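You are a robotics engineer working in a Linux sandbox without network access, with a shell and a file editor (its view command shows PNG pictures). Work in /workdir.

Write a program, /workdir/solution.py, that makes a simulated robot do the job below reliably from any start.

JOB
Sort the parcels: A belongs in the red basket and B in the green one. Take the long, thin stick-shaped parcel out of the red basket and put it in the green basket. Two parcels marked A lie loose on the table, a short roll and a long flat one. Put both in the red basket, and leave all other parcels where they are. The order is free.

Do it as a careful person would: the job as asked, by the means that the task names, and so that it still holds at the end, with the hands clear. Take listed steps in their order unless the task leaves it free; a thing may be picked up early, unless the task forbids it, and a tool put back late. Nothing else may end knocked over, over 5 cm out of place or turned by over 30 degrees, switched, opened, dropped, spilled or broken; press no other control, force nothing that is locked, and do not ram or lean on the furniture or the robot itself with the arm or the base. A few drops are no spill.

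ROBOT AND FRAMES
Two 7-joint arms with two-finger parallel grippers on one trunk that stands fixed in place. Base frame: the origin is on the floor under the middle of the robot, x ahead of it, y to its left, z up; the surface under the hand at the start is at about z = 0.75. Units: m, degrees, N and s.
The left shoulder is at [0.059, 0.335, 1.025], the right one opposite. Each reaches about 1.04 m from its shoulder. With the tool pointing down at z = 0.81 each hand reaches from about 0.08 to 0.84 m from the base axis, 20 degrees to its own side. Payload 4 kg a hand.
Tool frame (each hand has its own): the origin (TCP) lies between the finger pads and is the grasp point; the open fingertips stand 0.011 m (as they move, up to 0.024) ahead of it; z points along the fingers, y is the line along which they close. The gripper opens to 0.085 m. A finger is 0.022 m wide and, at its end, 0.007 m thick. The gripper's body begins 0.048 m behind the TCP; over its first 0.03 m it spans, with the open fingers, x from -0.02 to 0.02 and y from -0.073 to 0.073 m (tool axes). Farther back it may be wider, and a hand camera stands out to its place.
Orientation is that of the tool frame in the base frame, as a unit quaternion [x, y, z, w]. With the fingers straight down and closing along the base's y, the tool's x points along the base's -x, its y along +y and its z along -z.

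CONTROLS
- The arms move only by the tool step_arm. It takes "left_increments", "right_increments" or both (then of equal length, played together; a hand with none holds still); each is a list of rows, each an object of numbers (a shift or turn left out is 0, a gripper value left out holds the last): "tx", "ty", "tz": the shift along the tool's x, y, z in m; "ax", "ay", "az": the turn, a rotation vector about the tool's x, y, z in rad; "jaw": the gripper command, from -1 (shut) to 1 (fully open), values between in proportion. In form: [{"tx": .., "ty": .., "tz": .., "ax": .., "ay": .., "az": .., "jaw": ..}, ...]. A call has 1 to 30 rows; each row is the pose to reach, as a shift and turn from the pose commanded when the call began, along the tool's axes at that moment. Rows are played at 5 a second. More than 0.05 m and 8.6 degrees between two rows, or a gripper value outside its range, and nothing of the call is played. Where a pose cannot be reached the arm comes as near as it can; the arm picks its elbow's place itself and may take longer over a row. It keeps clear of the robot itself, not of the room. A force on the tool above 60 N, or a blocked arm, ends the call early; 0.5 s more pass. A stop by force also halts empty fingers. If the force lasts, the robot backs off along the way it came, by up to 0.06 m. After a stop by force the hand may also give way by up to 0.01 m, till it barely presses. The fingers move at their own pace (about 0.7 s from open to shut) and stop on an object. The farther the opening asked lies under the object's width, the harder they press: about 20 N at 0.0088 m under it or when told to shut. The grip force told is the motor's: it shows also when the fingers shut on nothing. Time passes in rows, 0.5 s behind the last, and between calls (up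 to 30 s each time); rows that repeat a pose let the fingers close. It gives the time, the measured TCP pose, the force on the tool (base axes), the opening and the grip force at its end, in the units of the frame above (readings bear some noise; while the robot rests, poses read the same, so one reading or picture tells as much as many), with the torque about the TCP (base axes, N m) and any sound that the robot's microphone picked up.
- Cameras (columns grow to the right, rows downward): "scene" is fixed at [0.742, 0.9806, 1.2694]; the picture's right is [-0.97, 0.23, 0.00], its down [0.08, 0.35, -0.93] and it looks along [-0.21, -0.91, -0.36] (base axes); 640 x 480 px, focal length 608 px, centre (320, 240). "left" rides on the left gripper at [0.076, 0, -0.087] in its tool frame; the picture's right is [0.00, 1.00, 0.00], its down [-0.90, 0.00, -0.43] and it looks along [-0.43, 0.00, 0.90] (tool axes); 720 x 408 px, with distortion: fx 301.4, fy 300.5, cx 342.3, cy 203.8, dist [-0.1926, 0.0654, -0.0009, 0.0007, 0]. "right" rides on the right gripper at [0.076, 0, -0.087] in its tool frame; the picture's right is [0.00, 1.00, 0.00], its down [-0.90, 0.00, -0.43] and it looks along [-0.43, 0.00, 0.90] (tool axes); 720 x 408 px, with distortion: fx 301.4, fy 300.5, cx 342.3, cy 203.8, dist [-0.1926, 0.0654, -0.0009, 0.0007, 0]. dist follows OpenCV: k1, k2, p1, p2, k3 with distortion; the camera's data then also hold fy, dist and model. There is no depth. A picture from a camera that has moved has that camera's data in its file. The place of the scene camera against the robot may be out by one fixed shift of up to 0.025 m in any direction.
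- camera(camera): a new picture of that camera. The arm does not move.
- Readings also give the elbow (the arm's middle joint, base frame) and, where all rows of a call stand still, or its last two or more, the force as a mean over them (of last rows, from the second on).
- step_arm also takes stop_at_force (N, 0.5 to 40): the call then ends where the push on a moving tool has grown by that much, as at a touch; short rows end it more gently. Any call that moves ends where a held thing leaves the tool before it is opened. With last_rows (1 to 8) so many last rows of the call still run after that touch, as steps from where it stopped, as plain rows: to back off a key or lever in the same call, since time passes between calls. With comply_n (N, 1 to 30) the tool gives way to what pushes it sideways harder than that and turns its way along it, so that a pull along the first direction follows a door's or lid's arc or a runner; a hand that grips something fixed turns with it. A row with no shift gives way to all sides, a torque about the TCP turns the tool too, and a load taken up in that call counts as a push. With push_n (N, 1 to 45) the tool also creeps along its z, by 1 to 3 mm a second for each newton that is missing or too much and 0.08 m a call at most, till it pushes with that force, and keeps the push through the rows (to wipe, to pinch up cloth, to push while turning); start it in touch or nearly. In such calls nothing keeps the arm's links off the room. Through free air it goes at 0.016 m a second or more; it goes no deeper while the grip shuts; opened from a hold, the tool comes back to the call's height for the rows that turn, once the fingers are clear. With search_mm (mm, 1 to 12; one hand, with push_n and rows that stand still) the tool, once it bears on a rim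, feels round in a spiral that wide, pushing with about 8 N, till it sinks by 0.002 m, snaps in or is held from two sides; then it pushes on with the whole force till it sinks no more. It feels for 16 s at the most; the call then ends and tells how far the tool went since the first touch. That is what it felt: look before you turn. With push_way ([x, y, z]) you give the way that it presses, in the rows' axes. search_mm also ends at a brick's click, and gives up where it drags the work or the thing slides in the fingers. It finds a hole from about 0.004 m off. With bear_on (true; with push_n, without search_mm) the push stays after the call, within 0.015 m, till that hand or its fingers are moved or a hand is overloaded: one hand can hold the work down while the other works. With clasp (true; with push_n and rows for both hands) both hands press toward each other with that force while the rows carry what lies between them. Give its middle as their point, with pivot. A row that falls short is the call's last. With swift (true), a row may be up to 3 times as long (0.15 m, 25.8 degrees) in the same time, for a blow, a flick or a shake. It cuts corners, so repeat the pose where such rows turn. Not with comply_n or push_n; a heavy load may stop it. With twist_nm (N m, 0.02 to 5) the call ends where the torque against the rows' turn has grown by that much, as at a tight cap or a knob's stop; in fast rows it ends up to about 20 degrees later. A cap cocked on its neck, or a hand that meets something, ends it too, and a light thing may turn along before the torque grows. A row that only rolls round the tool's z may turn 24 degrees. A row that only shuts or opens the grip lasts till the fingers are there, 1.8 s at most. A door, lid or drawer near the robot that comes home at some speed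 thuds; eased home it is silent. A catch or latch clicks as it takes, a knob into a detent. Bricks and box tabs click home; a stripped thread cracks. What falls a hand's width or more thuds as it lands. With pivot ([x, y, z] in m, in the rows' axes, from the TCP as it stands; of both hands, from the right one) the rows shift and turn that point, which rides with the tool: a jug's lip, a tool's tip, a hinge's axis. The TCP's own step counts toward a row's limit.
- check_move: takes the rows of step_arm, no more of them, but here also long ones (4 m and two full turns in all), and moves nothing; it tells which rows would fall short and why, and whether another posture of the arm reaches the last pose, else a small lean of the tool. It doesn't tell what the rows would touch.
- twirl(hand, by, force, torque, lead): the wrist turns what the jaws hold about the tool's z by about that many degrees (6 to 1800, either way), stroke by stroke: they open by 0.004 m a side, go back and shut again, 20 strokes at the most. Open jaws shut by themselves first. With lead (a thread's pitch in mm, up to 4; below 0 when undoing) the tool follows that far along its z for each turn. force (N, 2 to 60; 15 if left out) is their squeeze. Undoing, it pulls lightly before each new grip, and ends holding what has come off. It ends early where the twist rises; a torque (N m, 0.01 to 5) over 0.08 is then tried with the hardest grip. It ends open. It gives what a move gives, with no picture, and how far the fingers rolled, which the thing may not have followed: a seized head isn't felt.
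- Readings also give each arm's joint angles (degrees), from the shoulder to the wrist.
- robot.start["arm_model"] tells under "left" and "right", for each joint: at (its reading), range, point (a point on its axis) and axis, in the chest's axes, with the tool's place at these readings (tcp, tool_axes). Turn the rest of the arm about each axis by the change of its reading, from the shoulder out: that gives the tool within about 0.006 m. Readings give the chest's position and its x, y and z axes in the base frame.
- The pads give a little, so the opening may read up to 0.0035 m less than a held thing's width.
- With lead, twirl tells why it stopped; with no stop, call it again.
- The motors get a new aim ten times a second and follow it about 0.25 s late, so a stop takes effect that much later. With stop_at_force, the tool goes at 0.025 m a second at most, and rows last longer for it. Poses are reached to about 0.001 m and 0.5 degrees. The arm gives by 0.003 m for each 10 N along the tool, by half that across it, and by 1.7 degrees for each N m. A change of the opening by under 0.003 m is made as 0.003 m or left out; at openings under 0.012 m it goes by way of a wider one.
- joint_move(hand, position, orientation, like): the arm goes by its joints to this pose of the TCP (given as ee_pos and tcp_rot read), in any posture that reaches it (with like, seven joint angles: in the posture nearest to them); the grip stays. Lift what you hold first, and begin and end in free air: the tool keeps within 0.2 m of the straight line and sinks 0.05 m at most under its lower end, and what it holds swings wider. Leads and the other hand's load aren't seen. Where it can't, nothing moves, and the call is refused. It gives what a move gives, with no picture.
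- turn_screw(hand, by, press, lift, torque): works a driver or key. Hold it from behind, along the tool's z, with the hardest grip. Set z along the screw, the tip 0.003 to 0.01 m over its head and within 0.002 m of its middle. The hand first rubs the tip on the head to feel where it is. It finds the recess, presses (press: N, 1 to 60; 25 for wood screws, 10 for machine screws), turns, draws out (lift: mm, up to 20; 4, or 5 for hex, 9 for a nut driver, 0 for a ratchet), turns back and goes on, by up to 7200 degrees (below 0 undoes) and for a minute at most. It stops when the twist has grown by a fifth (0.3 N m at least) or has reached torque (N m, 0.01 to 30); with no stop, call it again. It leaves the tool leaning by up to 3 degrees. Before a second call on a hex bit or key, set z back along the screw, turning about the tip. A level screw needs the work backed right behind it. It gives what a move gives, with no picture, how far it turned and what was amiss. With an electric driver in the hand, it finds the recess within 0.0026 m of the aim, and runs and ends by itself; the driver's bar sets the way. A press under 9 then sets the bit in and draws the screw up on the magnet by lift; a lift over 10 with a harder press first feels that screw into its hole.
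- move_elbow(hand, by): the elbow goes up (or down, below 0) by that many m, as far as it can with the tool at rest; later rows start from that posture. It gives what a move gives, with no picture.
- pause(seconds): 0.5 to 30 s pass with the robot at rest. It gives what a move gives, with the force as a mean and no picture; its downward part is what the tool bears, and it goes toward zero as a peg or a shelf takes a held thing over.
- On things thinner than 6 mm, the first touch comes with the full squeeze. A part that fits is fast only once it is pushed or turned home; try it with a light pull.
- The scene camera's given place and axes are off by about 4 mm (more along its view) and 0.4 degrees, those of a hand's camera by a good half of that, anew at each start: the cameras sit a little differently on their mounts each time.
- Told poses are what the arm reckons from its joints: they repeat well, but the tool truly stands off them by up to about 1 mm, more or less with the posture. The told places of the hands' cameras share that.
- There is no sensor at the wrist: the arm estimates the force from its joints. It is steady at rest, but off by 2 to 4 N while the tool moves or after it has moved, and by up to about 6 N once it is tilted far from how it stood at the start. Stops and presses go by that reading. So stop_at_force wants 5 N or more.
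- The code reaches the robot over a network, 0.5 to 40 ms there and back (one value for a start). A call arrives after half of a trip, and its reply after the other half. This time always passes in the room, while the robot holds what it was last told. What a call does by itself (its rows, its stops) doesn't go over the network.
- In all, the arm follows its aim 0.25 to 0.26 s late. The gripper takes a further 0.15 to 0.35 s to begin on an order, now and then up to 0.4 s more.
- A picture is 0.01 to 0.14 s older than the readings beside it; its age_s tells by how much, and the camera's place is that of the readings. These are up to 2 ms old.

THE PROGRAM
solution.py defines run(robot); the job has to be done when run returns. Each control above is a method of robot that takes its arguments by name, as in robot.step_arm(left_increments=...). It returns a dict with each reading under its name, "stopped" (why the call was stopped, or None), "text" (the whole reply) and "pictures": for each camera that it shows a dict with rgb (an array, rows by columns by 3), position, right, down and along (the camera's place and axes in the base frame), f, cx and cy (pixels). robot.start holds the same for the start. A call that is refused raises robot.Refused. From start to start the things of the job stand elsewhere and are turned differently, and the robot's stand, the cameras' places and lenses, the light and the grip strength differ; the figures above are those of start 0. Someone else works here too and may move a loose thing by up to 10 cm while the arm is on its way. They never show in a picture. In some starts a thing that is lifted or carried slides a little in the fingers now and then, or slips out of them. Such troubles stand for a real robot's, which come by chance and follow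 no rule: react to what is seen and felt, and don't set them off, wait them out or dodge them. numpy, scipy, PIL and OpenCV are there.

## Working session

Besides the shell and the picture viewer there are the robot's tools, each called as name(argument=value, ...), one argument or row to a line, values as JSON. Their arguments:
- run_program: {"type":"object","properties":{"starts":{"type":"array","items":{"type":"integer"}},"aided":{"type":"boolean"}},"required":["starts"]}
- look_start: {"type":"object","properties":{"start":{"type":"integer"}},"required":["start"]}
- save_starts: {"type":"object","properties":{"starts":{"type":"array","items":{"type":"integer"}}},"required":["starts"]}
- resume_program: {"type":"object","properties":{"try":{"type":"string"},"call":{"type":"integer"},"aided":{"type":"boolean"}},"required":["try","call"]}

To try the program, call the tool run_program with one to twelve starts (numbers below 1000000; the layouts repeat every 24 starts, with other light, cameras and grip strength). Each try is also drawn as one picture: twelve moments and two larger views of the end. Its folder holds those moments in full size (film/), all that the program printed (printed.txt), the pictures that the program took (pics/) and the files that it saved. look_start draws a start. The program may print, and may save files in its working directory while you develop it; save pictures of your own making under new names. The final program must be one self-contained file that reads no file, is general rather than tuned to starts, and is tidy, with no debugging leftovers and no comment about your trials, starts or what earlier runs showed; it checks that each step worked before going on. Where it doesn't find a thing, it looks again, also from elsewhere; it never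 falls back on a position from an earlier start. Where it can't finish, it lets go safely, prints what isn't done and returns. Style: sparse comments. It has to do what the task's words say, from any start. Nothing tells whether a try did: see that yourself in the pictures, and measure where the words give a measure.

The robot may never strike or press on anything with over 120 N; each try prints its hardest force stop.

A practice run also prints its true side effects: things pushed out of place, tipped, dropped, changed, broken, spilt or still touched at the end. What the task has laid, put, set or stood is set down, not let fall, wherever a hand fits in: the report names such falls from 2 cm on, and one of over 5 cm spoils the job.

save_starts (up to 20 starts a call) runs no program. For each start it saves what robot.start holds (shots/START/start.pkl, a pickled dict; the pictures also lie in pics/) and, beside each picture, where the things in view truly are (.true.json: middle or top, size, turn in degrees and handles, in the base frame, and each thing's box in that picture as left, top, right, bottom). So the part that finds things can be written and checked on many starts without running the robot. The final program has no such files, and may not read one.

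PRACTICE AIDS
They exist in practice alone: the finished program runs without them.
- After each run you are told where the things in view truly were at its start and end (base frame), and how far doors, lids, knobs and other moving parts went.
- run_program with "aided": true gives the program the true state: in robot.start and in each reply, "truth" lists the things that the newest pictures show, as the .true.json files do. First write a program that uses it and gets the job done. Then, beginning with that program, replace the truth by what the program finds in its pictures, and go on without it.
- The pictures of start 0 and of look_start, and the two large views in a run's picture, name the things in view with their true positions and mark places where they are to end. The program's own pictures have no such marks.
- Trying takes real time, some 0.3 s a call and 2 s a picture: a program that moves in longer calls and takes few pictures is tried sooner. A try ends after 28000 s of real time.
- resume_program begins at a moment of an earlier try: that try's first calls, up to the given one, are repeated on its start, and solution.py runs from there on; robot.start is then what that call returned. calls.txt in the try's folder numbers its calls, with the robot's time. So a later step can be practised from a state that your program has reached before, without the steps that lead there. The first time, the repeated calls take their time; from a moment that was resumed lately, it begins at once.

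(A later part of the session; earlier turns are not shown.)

View /tmp/v.png

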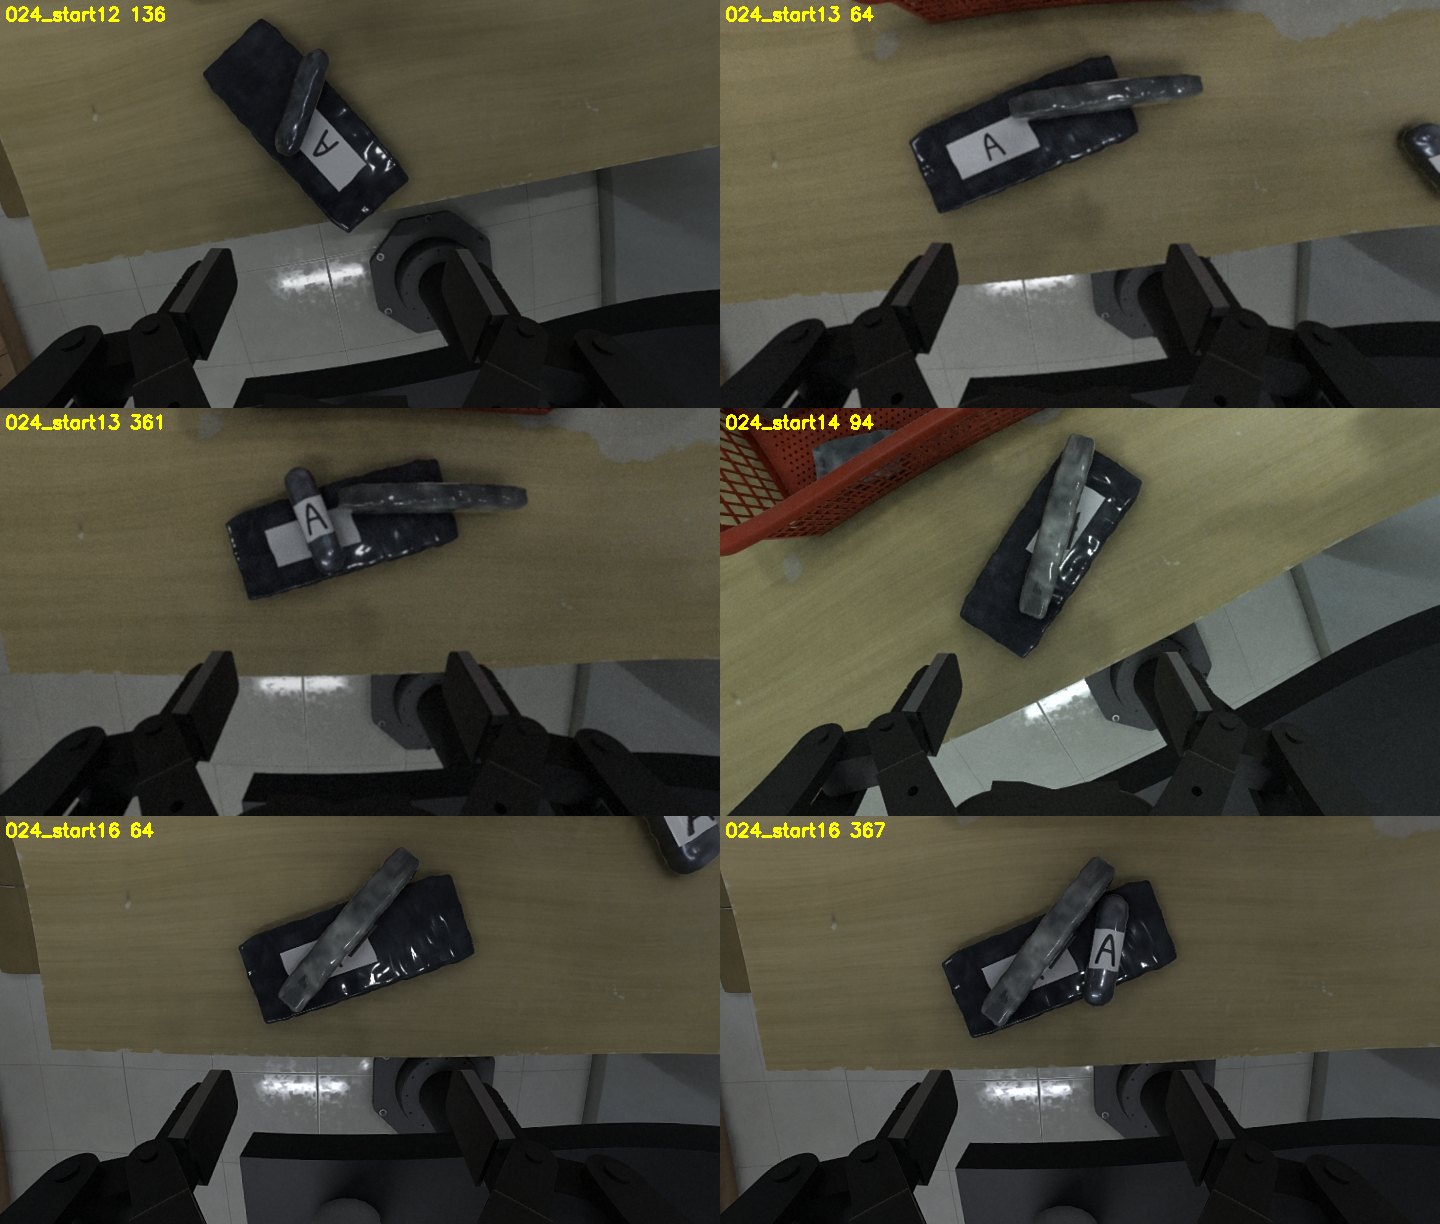

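```bash
cd /workdir/dev && wc -l main.py && sed -n 1,480p main.py
```

```text
1358 main.py
"""Sort three parcels into two baskets.

The stick and the roll are taken with one hand. The flat parcel is wider than the jaws, so it
is slid square to the red basket and carried between both hands. Poses are 4x4 matrices in the
base frame; lengths are in m and angles in rad.
"""
import itertools
from collections import Counter, namedtuple

import cv2
import numpy as np
from scipy.spatial.transform import Rotation

HANDS = ("left", "right")
OTHER = {"left": "right", "right": "left"}
SIDE = {"left": 1, "right": -1}
DEG = np.pi / 180
X, Y, Z = np.eye(3)

TABLE = 0.75
FLOOR = TABLE + 0.004
RIM = TABLE + 0.12
TRAVEL = RIM + 0.065
FLAT_TRAVEL = RIM + 0.035
CLASP_FORCE = 15
SLIDE_FORCE = {"stick": 7, "roll": 7, "flat": 12}
ATTEMPTS = 15
SIZE = {
    "stick": np.array([0.183, 0.029, 0.024]),
    "roll": np.array([0.107, 0.029, 0.022]),
    "flat": np.array([0.227, 0.091, 0.020]),
}
OUTLINE = {"stick": (0.181, 0.027), "roll": (0.101, 0.028), "flat": (0.227, 0.090), "basket": (0.393, 0.314)}
RIM_EDGE = {"red": TABLE + 0.108, "green": TABLE + 0.101}
HOME = {"stick": "green", "roll": "red", "flat": "red"}
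FLOOR_HALF = np.array([0.163, 0.125])
WALL_FLARE = 0.016
RIM_REACH = 0.034

SHOULDER = {hand: np.array([0.06, 0.333 * SIDE[hand], 1.025]) for hand in HANDS}
UPPER_ARM, FOREARM, WRIST_TO_TCP = 0.421, 0.314, 0.31
CAMERA = np.array([0.076, 0.0, -0.087])
OPEN = 0.085

CELL, LAYER, LAYERS = 0.002, 0.005, 28
CORNER = np.array([0.1, -0.95])
CELLS = (600, 950)
SCAN_STEPS = np.array([(0, 0, 0), (0, 0.05, 0), (0.045, 0, 0), (0, -0.05, 0), (-0.045, 0, 0)])


class Setback(Exception):
    """A step did not work; the scene has to be looked at anew."""


# Geometry

def spin(vector):
    return Rotation.from_rotvec(vector).as_matrix()


def pose(position=(0, 0, 0), axes=np.eye(3)):
    position = np.asarray(position, float)
    result = np.zeros(position.shape[:-1] + (4, 4))
    result[..., :3, :3], result[..., :3, 3], result[..., 3, 3] = axes, position, 1
    return result


def shifted(frame, by):
    return pose(by) @ frame


def at_height(frame, z):
    result = frame.copy()
    result[..., 2, 3] = z
    return result


def apply(frame, points):
    return points @ frame[..., :3, :3].swapaxes(-1, -2) + frame[..., None, :3, 3]


def local(frame, points):
    return (points - frame[:3, 3]) @ frame[:3, :3]


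def wrap(angle, period=2 * np.pi):
    return (angle + period / 2) % period - period / 2


def bearing(vector):
    return np.arctan2(vector[..., 1], vector[..., 0])


def span(vector):
    return np.hypot(vector[..., 0], vector[..., 1])


def downward(yaw=0.0, pitch=0.0, roll=0.0):
    """Tool axes with the camera toward yaw and the fingers pitched toward it."""
    return spin(yaw * Z) @ spin(roll * X) @ spin(-pitch * Y) @ np.diag([1, -1, -1])


def lean_and_yaw(axes):
    normal = np.cross(-Z, axes[:, 2])
    sine = np.linalg.norm(normal)
    lean = normal * np.arctan2(sine, -axes[2, 2]) / max(sine, 1e-9)
    return lean, bearing(spin(-lean) @ axes[:, 0])


def lattice(xs, ys, z=0.0):
    x, y = np.meshgrid(xs, ys, indexing="ij")
    return np.dstack([x, y, np.full_like(x, z)])


def spread(low, high, step):
    return np.linspace(low, high, max(2, int(np.ceil(abs(high - low) / step)) + 1))


def underside(name):
    half = SIZE[name] / 2
    return lattice(spread(-half[0], half[0], 0.01), spread(-half[1], half[1], 0.015), -half[2]).reshape(-1, 3)


def covers(frame, name, points, margin):
    """Which points lie over or under a parcel."""
    level = pose(frame[:3, 3], spin(bearing(frame[:3, 0]) * Z))
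    half = SIZE[name][:2] / 2 * [span(frame[:3, 0]), 1] + margin
    return (np.abs(local(level, points)[..., :2]) <= half).all(-1)


def beyond_floor(basket, points):
    """Level distance of points from a basket's floor, below 0 inside."""
    over = np.abs(local(basket, points)[..., :2]) - FLOOR_HALF
    return span(np.maximum(over, 0)) + np.minimum(over.max(-1), 0)


def aligned(frame, like):
    return frame if frame[:3, 0] @ like[:3, 0] >= 0 else frame @ pose(axes=spin(np.pi * Z))


def mismatch(first, second, length):
    """How far the ends of a thing lie apart in two of its poses."""
    ends = np.array([X, -X]) * length / 2
    return span(apply(first, ends) - apply(aligned(second, first), ends)).max()


GRID = lattice(*(CORNER[k] + CELL * np.arange(CELLS[k]) for k in range(2)), TABLE)
ANYWHERE = np.ones(CELLS, bool)
READY = {hand: pose([0.46, 0.29 * SIDE[hand], 1.13], downward(0, 10 * DEG)) for hand in HANDS}
PARKED = {hand: pose([0.44, 0.47 * SIDE[hand], 1.1], downward()) for hand in HANDS}


def cell_of(points):
    return tuple(np.clip(np.rint((points[..., k] - CORNER[k]) / CELL).astype(int), 0, CELLS[k] - 1) for k in range(2))


def disc(cells):
    return cv2.getStructuringElement(cv2.MORPH_ELLIPSE, (cells, cells))


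def distance_to(mask):
    return np.minimum(cv2.distanceTransform((~mask).astype(np.uint8), cv2.DIST_L2, 5) * CELL, 1.0)


# The robot's shape and reach

def tip_reach(opening):
    return np.sqrt(0.0572 ** 2 - (opening / 2 - 0.006) ** 2) - 0.0331


def finger_sections(opening):
    """Cross sections (z, half width along x, inner y, outer y) from a fingertip back to the palm."""
    tip, inner = tip_reach(opening), opening / 2
    return np.array([
        (tip, 0.011, inner, inner + 0.008),
        (tip - 0.015, 0.011, inner, inner + 0.013),
        (tip - 0.035, 0.014, inner, inner + 0.018),
        (tip - 0.048, 0.019, inner, inner + 0.031),
        (-0.068, 0.02, 0.008, max(0.064, inner + 0.03)),
    ])


def hand_points(opening):
    sections = np.vstack([finger_sections(opening), (-0.088, 0.022, 0, 0.062), (-0.097, 0.038, 0, 0.04),
                          (-0.2, 0.04, 0, 0.035)])
    points = []
    for first, second in zip(sections, sections[1:]):
        for z, half, inner, outer in np.linspace(first, second, int((first[0] - second[0]) / 0.009) + 1, False):
            points += [(x, y, z) for x in (-half, half) for y in (inner, (inner + outer) / 2, outer)] + [(0, outer, z)]
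    points += [(x, 0.016, z) for x in (-0.056, 0.068, 0.096) for z in (-0.078, -0.09, -0.102, -0.114)]
    points += [(0.075, y, -0.13) for y in (0.015, 0.045)]
    return np.vstack([points, np.array(points) * [1, -1, 1]])


def posture(hand, frames):
    """Joint angles (degrees) with the elbow up, and the distance from shoulder to wrist."""
    wrist = frames[..., :3, 3] - WRIST_TO_TCP * frames[..., :3, 2] - SHOULDER[hand]
    stretch, turn = np.linalg.norm(wrist, axis=-1), bearing(wrist)
    elbow = np.arccos(np.clip((stretch ** 2 - UPPER_ARM ** 2 - FOREARM ** 2) / (2 * UPPER_ARM * FOREARM), -1, 1))
    raised = np.arctan2(FOREARM * np.sin(elbow), UPPER_ARM + FOREARM * np.cos(elbow))
    shoulder = np.arctan2(span(wrist), wrist[..., 2]) - raised
    forearm = spin(turn[..., None] * Z) @ spin((shoulder + elbow)[..., None] * Y)
    rest = forearm.swapaxes(-1, -2) @ frames[..., :3, :3]
    twist, bend = bearing(rest[..., 2]), np.arccos(np.clip(rest[..., 2, 2], -1, 1))
    roll = np.arctan2(-rest[..., 2, 1], rest[..., 2, 0])
    flipped = np.abs(twist) > np.pi / 2
    twist, bend, roll = wrap(twist + flipped * np.pi), np.where(flipped, -bend, bend), wrap(roll + flipped * np.pi)
    side = SIDE[hand]
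    return np.stack([-side * turn, shoulder, 0 * turn, elbow, side * twist, bend, side * roll], -1) / DEG, stretch


def toward_limit(value, easy, limit):
    """A cost that is 0 up to easy, 1 at the limit and infinite beyond it."""
    part = np.maximum((value - easy) / (limit - easy), 0)
    return np.where(part > 1, np.inf, part ** 2)


def strain(hand, frames):
    """The cost of tool poses to an arm; infinite out of its reach or by the other, parked arm."""
    angles, stretch = posture(hand, frames)
    turn, _, _, elbow, twist, bend, roll = np.moveaxis(angles, -1, 0)
    # At a nearly straight wrist the elbow's swing stands in for the forearm's twist.
    needed = twist * ramp(np.abs(bend), 15, 40)
    roll = wrap(roll + twist - needed, 360)
    return (toward_limit(stretch, 0.685, 0.724) + toward_limit(elbow, 132, 142) + toward_limit(np.abs(turn), 60, 85)
            + toward_limit(np.abs(needed), 50, 95) + toward_limit(bend, 100, 112) + 1.5 * ramp(bend, 25, 0)
            + toward_limit(np.abs(roll), 100, 155) + toward_limit(-SIDE[hand] * frames[..., 1, 3], 0.15, 0.24))


# Pictures

def project(picture, points):
    offset = points - picture["position"]
    depth = np.maximum(offset @ picture["along"], 0.01)
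    x, y = offset @ picture["right"] / depth, offset @ picture["down"] / depth
    k1, k2, p1, p2, k3 = picture.get("dist", np.zeros(5))
    r2 = x * x + y * y
    capped = np.minimum(r2, 4.0)
    scale = 1 + capped * (k1 + capped * (k2 + capped * k3))
    u = picture["f"] * (x * scale + 2 * p1 * x * y + p2 * (r2 + 2 * x * x)) + picture["cx"]
    v = picture.get("fy", picture["f"]) * (y * scale + p1 * (r2 + 2 * y * y) + 2 * p2 * x * y) + picture["cy"]
    return np.clip(np.stack([u, v], -1), -5000, 5000).astype(np.float32)


def lookup(image, pixels):
    return cv2.remap(image, pixels, None, cv2.INTER_LINEAR, borderValue=(np.nan,) * 4)


def seen_mean(values, axis=0):
    values = np.asarray(values)
    count = np.isfinite(values).sum(axis)
    return np.where(count > 0, np.nansum(values, axis) / np.maximum(count, 1), np.nan).astype(np.float32)


def ramp(values, low, high):
    return np.clip((values - low) / (high - low), 0, 1)


def best_of(finds):
    return max(finds, key=lambda find: find[0])


def log_colour(picture):
    return np.log(cv2.GaussianBlur(np.asarray(picture["rgb"], np.float32), (0, 0), 0.8) + 12)


def wood_tint(pictures):
    """The table's log red/green and green/blue ratios, as this camera renders them."""
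    points = lattice(np.arange(0.42, 0.9, 0.01), np.arange(-0.6, 0.6, 0.01), TABLE)
    tints = np.vstack([-np.diff(lookup(log_colour(p), project(p, points))).reshape(-1, 2) for p in pictures])
    wooden = tints[(np.abs(tints[:, 0] - 0.1) < 0.25) & (tints[:, 1] > 0.1)]
    if len(wooden) < 100:
        raise Setback("the table is not in view")
    return np.median(wooden, 0)


class View:
    """A hand camera's picture in log colours, NaN where the hand or its load hides the scene."""

    def __init__(self, picture, tool, opening, tint, load=None):
        self.picture, self.tint, self.colour = picture, tint, log_colour(picture)
        rings = np.array([[(x, y, z) for x in (-half, half) for y in (inner, outer)]
                          for z, half, inner, outer in finger_sections(opening)])
        solids = [rings[k:k + 2].reshape(-1, 3) * [1, side, 1] for k in range(len(rings) - 1) for side in (1, -1)]
        solids.append(lattice([-0.02, 0.02], [-0.04, 0.04], -0.054).reshape(-1, 3))
        hidden = np.zeros(self.colour.shape[:2], np.uint8)
        for solid in solids + ([] if load is None else [load]):
            hull = cv2.convexHull(project(self.picture, apply(tool, solid)).astype(np.int32))
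            cv2.fillConvexPoly(hidden, hull, 1)
        self.colour[cv2.dilate(hidden, disc(15)) > 0] = np.nan

    def sample(self, key, points):
        colour = lookup(self.colour, project(self.picture, points))
        redder, yellower = np.moveaxis(-np.diff(colour) - self.tint, -1, 0)
        red, green = ramp(redder, 0.12, 0.4), ramp(0.6 * yellower - redder, 0.08, 0.34)
        grey = ramp(-redder - yellower, 0.12, 0.34) * (1 - green) * (1 - red)
        wood = ramp(np.maximum(np.abs(redder) / 0.1, np.abs(yellower) / 0.14), 1.05, 0.95)
        return {"red": red, "green": green, "grey": grey, "wood": wood, "light": colour[..., 2],
                "parcel": grey - colour.max(-1)}[key]

    def texture(self):
        shade = log_colour(self.picture).mean(2)
        return np.dstack([2 * (shade - cv2.GaussianBlur(shade, (0, 0), 4)), np.diff(self.colour)])


def field(views, key):
    return lambda points: seen_mean([view.sample(key, points) for view in views])


def match_outline(level, fill, outline, near, radius, step, sway=np.pi / 2):
    """Score (0 to 1) and pose of the rectangle in the plane of `near` at whose four sides `level` drops most."""
    cells = int((radius + outline[0] / 2) / step) + 6
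    steps = np.arange(-cells, cells + 1) * step
    offsets = lattice(steps, steps)
    images = [np.asarray(source(apply(near, offsets)), np.float32) for source in (level, fill)]
    length, width = (side / step for side in outline)
    best = (-1.0, None)
    for yaw in spread(-sway, sway, min(6 / length, 7.5 * DEG, sway)):
        turn = cv2.getRotationMatrix2D((cells, cells), -yaw / DEG, 1)
        height, inside = (cv2.warpAffine(image, turn, image.shape, borderValue=np.nan) for image in images)
        score = cv2.blur(np.nan_to_num(inside, nan=0.5), (int(width * 0.35) * 2 + 1, int(length * 0.45) * 2 + 1))
        for axis, reach, window, least, power in ((1, width, (1, int(length * 0.45) * 2 + 1), 0.0, 0.5),
                                                  (0, length, (int(width * 0.3) * 2 + 1, 1), 0.12, 0.25)):
            drop = np.roll(height, 2, axis) - np.roll(height, -2, axis)
            for sign in (1, -1):
                edge = cv2.blur(np.nan_to_num(ramp(sign * drop, 0.05, 0.6), nan=0.3), window)
                score *= np.maximum(np.roll(edge, -sign * round(reach / 2), axis), least) ** power
        score = cv2.GaussianBlur(score, (3, 3), 0) * (span(offsets) <= radius)
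        peak = np.unravel_index(score.argmax(), score.shape)
        if score[peak] > best[0]:
            best = (float(score[peak]), near @ pose(axes=spin(yaw * Z)) @ pose(offsets[peak]))
    return best


def refine_outline(level, outline, frame, reach=0.008):
    """Move a rectangle onto the steepest drops of `level` near its sides."""
    across = np.linspace(-reach, reach, 33)
    for _ in range(4):
        rows, misses = [np.diag([0.05, 0.05, 0.002])], [np.zeros(3)]
        for axis, sign, half in itertools.product((0, 1), (1, -1), (1, -1)):
            normal, tangent = (X, Y)[axis] * sign, (Y, X)[axis] * half
            along = np.linspace(0.19, 0.38, 16) * outline[1 - axis]
            edge = normal * outline[axis] / 2 + along[:, None] * tangent
            profile = seen_mean(level(apply(frame, edge[:, None] + across[:, None] * normal)))
            # The running maximum from outside fills in glints.
            filled = np.fmax.accumulate(profile[::-1])[::-1]
            drop = np.nan_to_num(filled[:-4] - filled[4:])
            weight = min(drop.max() / 0.2, 1) ** 2 * np.isfinite(profile).all()
            rows.append(weight * np.array([[*normal[:2], np.cross(edge.mean(0), normal)[2]]]))
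            misses.append([weight * (drop ** 4 @ across[2:-2]) / (np.sum(drop ** 4) + 1e-12)])
        dx, dy, turn = np.linalg.lstsq(np.vstack(rows), np.concatenate(misses), rcond=None)[0]
        frame = pose(apply(frame, np.array([[dx, dy, 0]]))[0], spin(turn * Z) @ frame[:3, :3])
    return frame


def rough_basket(views, colour):
    points = GRID[::4, ::4] + 0.07 * Z
    mask = cv2.blur(np.nan_to_num(field(views, colour)(points)), (5, 5)) > 0.25
    count, labels, stats, _ = cv2.connectedComponentsWithStats(mask.astype(np.uint8))
    if count < 2 or stats[1:, cv2.CC_STAT_AREA].max() < 200:
        return None
    return points[labels == 1 + stats[1:, cv2.CC_STAT_AREA].argmax()].mean(0)


def find_basket(views, colour, near):
    level = field(views, colour)
    score, frame = match_outline(level, lambda points: np.ones(points.shape[:2]), OUTLINE["basket"],
                                 pose([*near[:2], RIM_EDGE[colour]]), 0.14, 0.004)
    return refine_outline(level, OUTLINE["basket"], frame, 0.01) if score > 0.3 else None


def matches_map(view, colour, basket, heights):
    """Whether a view from above a basket shows its rim and its parcels where they are thought to be."""
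    sides = lattice([-1, 1], np.linspace(-0.75, 0.75, 60))
    ring = np.concatenate([sides, sides[..., [1, 0, 2]]])
    rim = np.max([view.sample(colour, apply(basket, ring * (np.r_[OUTLINE["basket"], 0] / 2 - inset)))
                  for inset in (0.004, 0.014)], 0)
    heights = cv2.erode(heights, disc(9))
    tops = view.sample(colour, (GRID + heights[..., None] * Z)[::2, ::2])[heights[::2, ::2] > 0]
    return np.sum(rim < 0.5) < 10 and np.sum(tops > 0.5) * (2 * CELL) ** 2 < 0.0015


def find_lying(views, name, near, radius, allowed=ANYWHERE, sway=np.pi / 2):
    """Score and pose of a parcel that lies in the plane of the pose `near`."""
    level, grey = field(views, "parcel"), field(views, "grey")
    score, frame = match_outline(level, lambda points: np.where(allowed[cell_of(points)], grey(points), 0),
                                 OUTLINE[name], near, radius, 0.0028, sway)
    return score, refine_outline(level, OUTLINE[name], frame)


def has_label(view, name, frame):
    light = view.sample("light", apply(frame, underside(name)[None] * [0.9, 0.6, 0]))
    light = light[np.isfinite(light)]
    return light.size > 12 and np.ptp(np.percentile(light, [25, 88])) > 0.45


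def shows_wood(view, name, frame):
    """Whether bare table shows where a parcel should be."""
    return np.sum(view.sample("wood", apply(frame, underside(name)[None] * [0.88, 0.75, 0])) > 0.5) > 8


def stereo_heights(views, points):
    """Heights over the table at which the views agree, smoothed along rows and columns."""
    heights = np.arange(-0.012, 0.156, 0.003)
    textures = [view.texture() for view in views]
    costs = np.zeros(points.shape[:2] + heights.shape, np.float32)
    for k, height in enumerate(heights):
        samples = [lookup(texture, project(view.picture, points + height * Z)) for view, texture in zip(views, textures)]
        pairs = np.array([np.minimum(np.abs(a - b).sum(2), 0.35) for a, b in itertools.combinations(samples, 2)])
        costs[..., k] = cv2.GaussianBlur((np.nansum(pairs, 0) + 0.045) / (np.isfinite(pairs).sum(0) + 0.3), (0, 0), 1.5)
    total = np.zeros_like(costs)
    for axis, direction in itertools.product((0, 1), (1, -1)):
        lines, sums = (np.moveaxis(volume, axis, 0)[::direction] for volume in (costs, total))
        path = np.zeros_like(lines[0])
        for line, summed in zip(lines, sums):
            path = path - path.min(1, keepdims=True)
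            cheapest = np.minimum(path, 0.5)
            cheapest[:, 1:] = np.minimum(cheapest[:, 1:], path[:, :-1] + 0.04)
            cheapest[:, :-1] = np.minimum(cheapest[:, :-1], path[:, 1:] + 0.04)
            path = line + cheapest
            summed += path
    return cv2.medianBlur(heights[total.argmin(2)].astype(np.float32), 5)


def parcel_heights(views, middle, baskets):
    """A map of how high parcels stand over the table around `middle`."""
    window = tuple(slice(max(index - 115, 0), index + 115) for index in cell_of(middle))
    points = GRID[window]
    heights = stereo_heights(views, points)
    surface = points + heights[..., None] * Z
    parcel = field(views, "grey")(surface) > 0.5
    errors = np.where(field(views, "wood")(surface) > 0.5, heights, np.inf)
    for colour, basket in baskets.items():
        inside = beyond_floor(basket, points) < 0
        parcel[inside] = field(views, colour)(surface)[inside] < 0.5
        errors[inside] = np.where(parcel, np.inf, heights - 0.009)[inside]
    # Bare wood and basket floor show how far the camera's mount throws the heights off.
    heights -= np.percentile(np.r_[errors[np.abs(errors) < 0.016], 0], range(25, 75)).mean()
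    parcel = cv2.morphologyEx((parcel & (heights > 0.01)).astype(np.uint8), cv2.MORPH_OPEN, disc(7))
    result = np.zeros(CELLS, np.float32)
    result[window] = cv2.morphologyEx(heights * parcel, cv2.MORPH_OPEN, disc(7))
    return result


def find_ridge(views, heights, name, near, radius):
    """Score and pose of the stick or the roll in a height map, however it is propped up."""
    ridge = ramp(heights - cv2.morphologyEx(heights, cv2.MORPH_OPEN, disc(23)), 0.004, 0.014)

    def level(points):
        return ridge[cell_of(points)]

    score, frame = match_outline(level, level, OUTLINE[name], pose(near), radius, CELL)
    along = np.linspace(-0.42, 0.42, 24) * SIZE[name][0]
    tops = np.median(heights[cell_of(apply(frame, lattice(along, [-0.004, 0, 0.004])))], 1)
    slope = np.median((tops[12:] - tops[:12]) / (along[12:] - along[:12]))
    frame = at_height(frame, TABLE + np.median(tops - slope * along) - SIZE[name][2] / 2 * np.hypot(1, slope))
    frame = frame @ pose(axes=spin(-np.arctan(slope) * Y))
    return score, refine_outline(field(views, "parcel"), OUTLINE[name], frame, 0.006)


# Planning

Grip = namedtuple("Grip", "cost hand frame opening way kind")


class Obstacles:
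    """Level distance to the nearest basket wall or parcel, in layers over the table."""

    def __init__(self, baskets, heights):
        self.layers = np.ones((LAYERS + 1, *CELLS), np.float16)
        beyond = np.min([beyond_floor(basket, GRID) for basket in baskets], 0)
        handles = np.any([(np.abs(local(basket, GRID)[..., :2]) < (0.204, 0.058)).all(-1) for basket in baskets], 0)
        for k in range(LAYERS):
            z = TABLE + k * LAYER
            inner = WALL_FLARE * (z - TABLE) / (RIM - TABLE)
            within = (beyond < RIM_REACH) | handles if z > RIM - 0.024 else beyond < inner + 0.008
            self.layers[k] = distance_to((TABLE + heights > z + 0.002) | (within & (beyond > inner) & (z < RIM + 0.004)))

    def distance(self, points):
        layer = np.clip(((points[..., 2] - TABLE) / LAYER).astype(int), 0, LAYERS)
```

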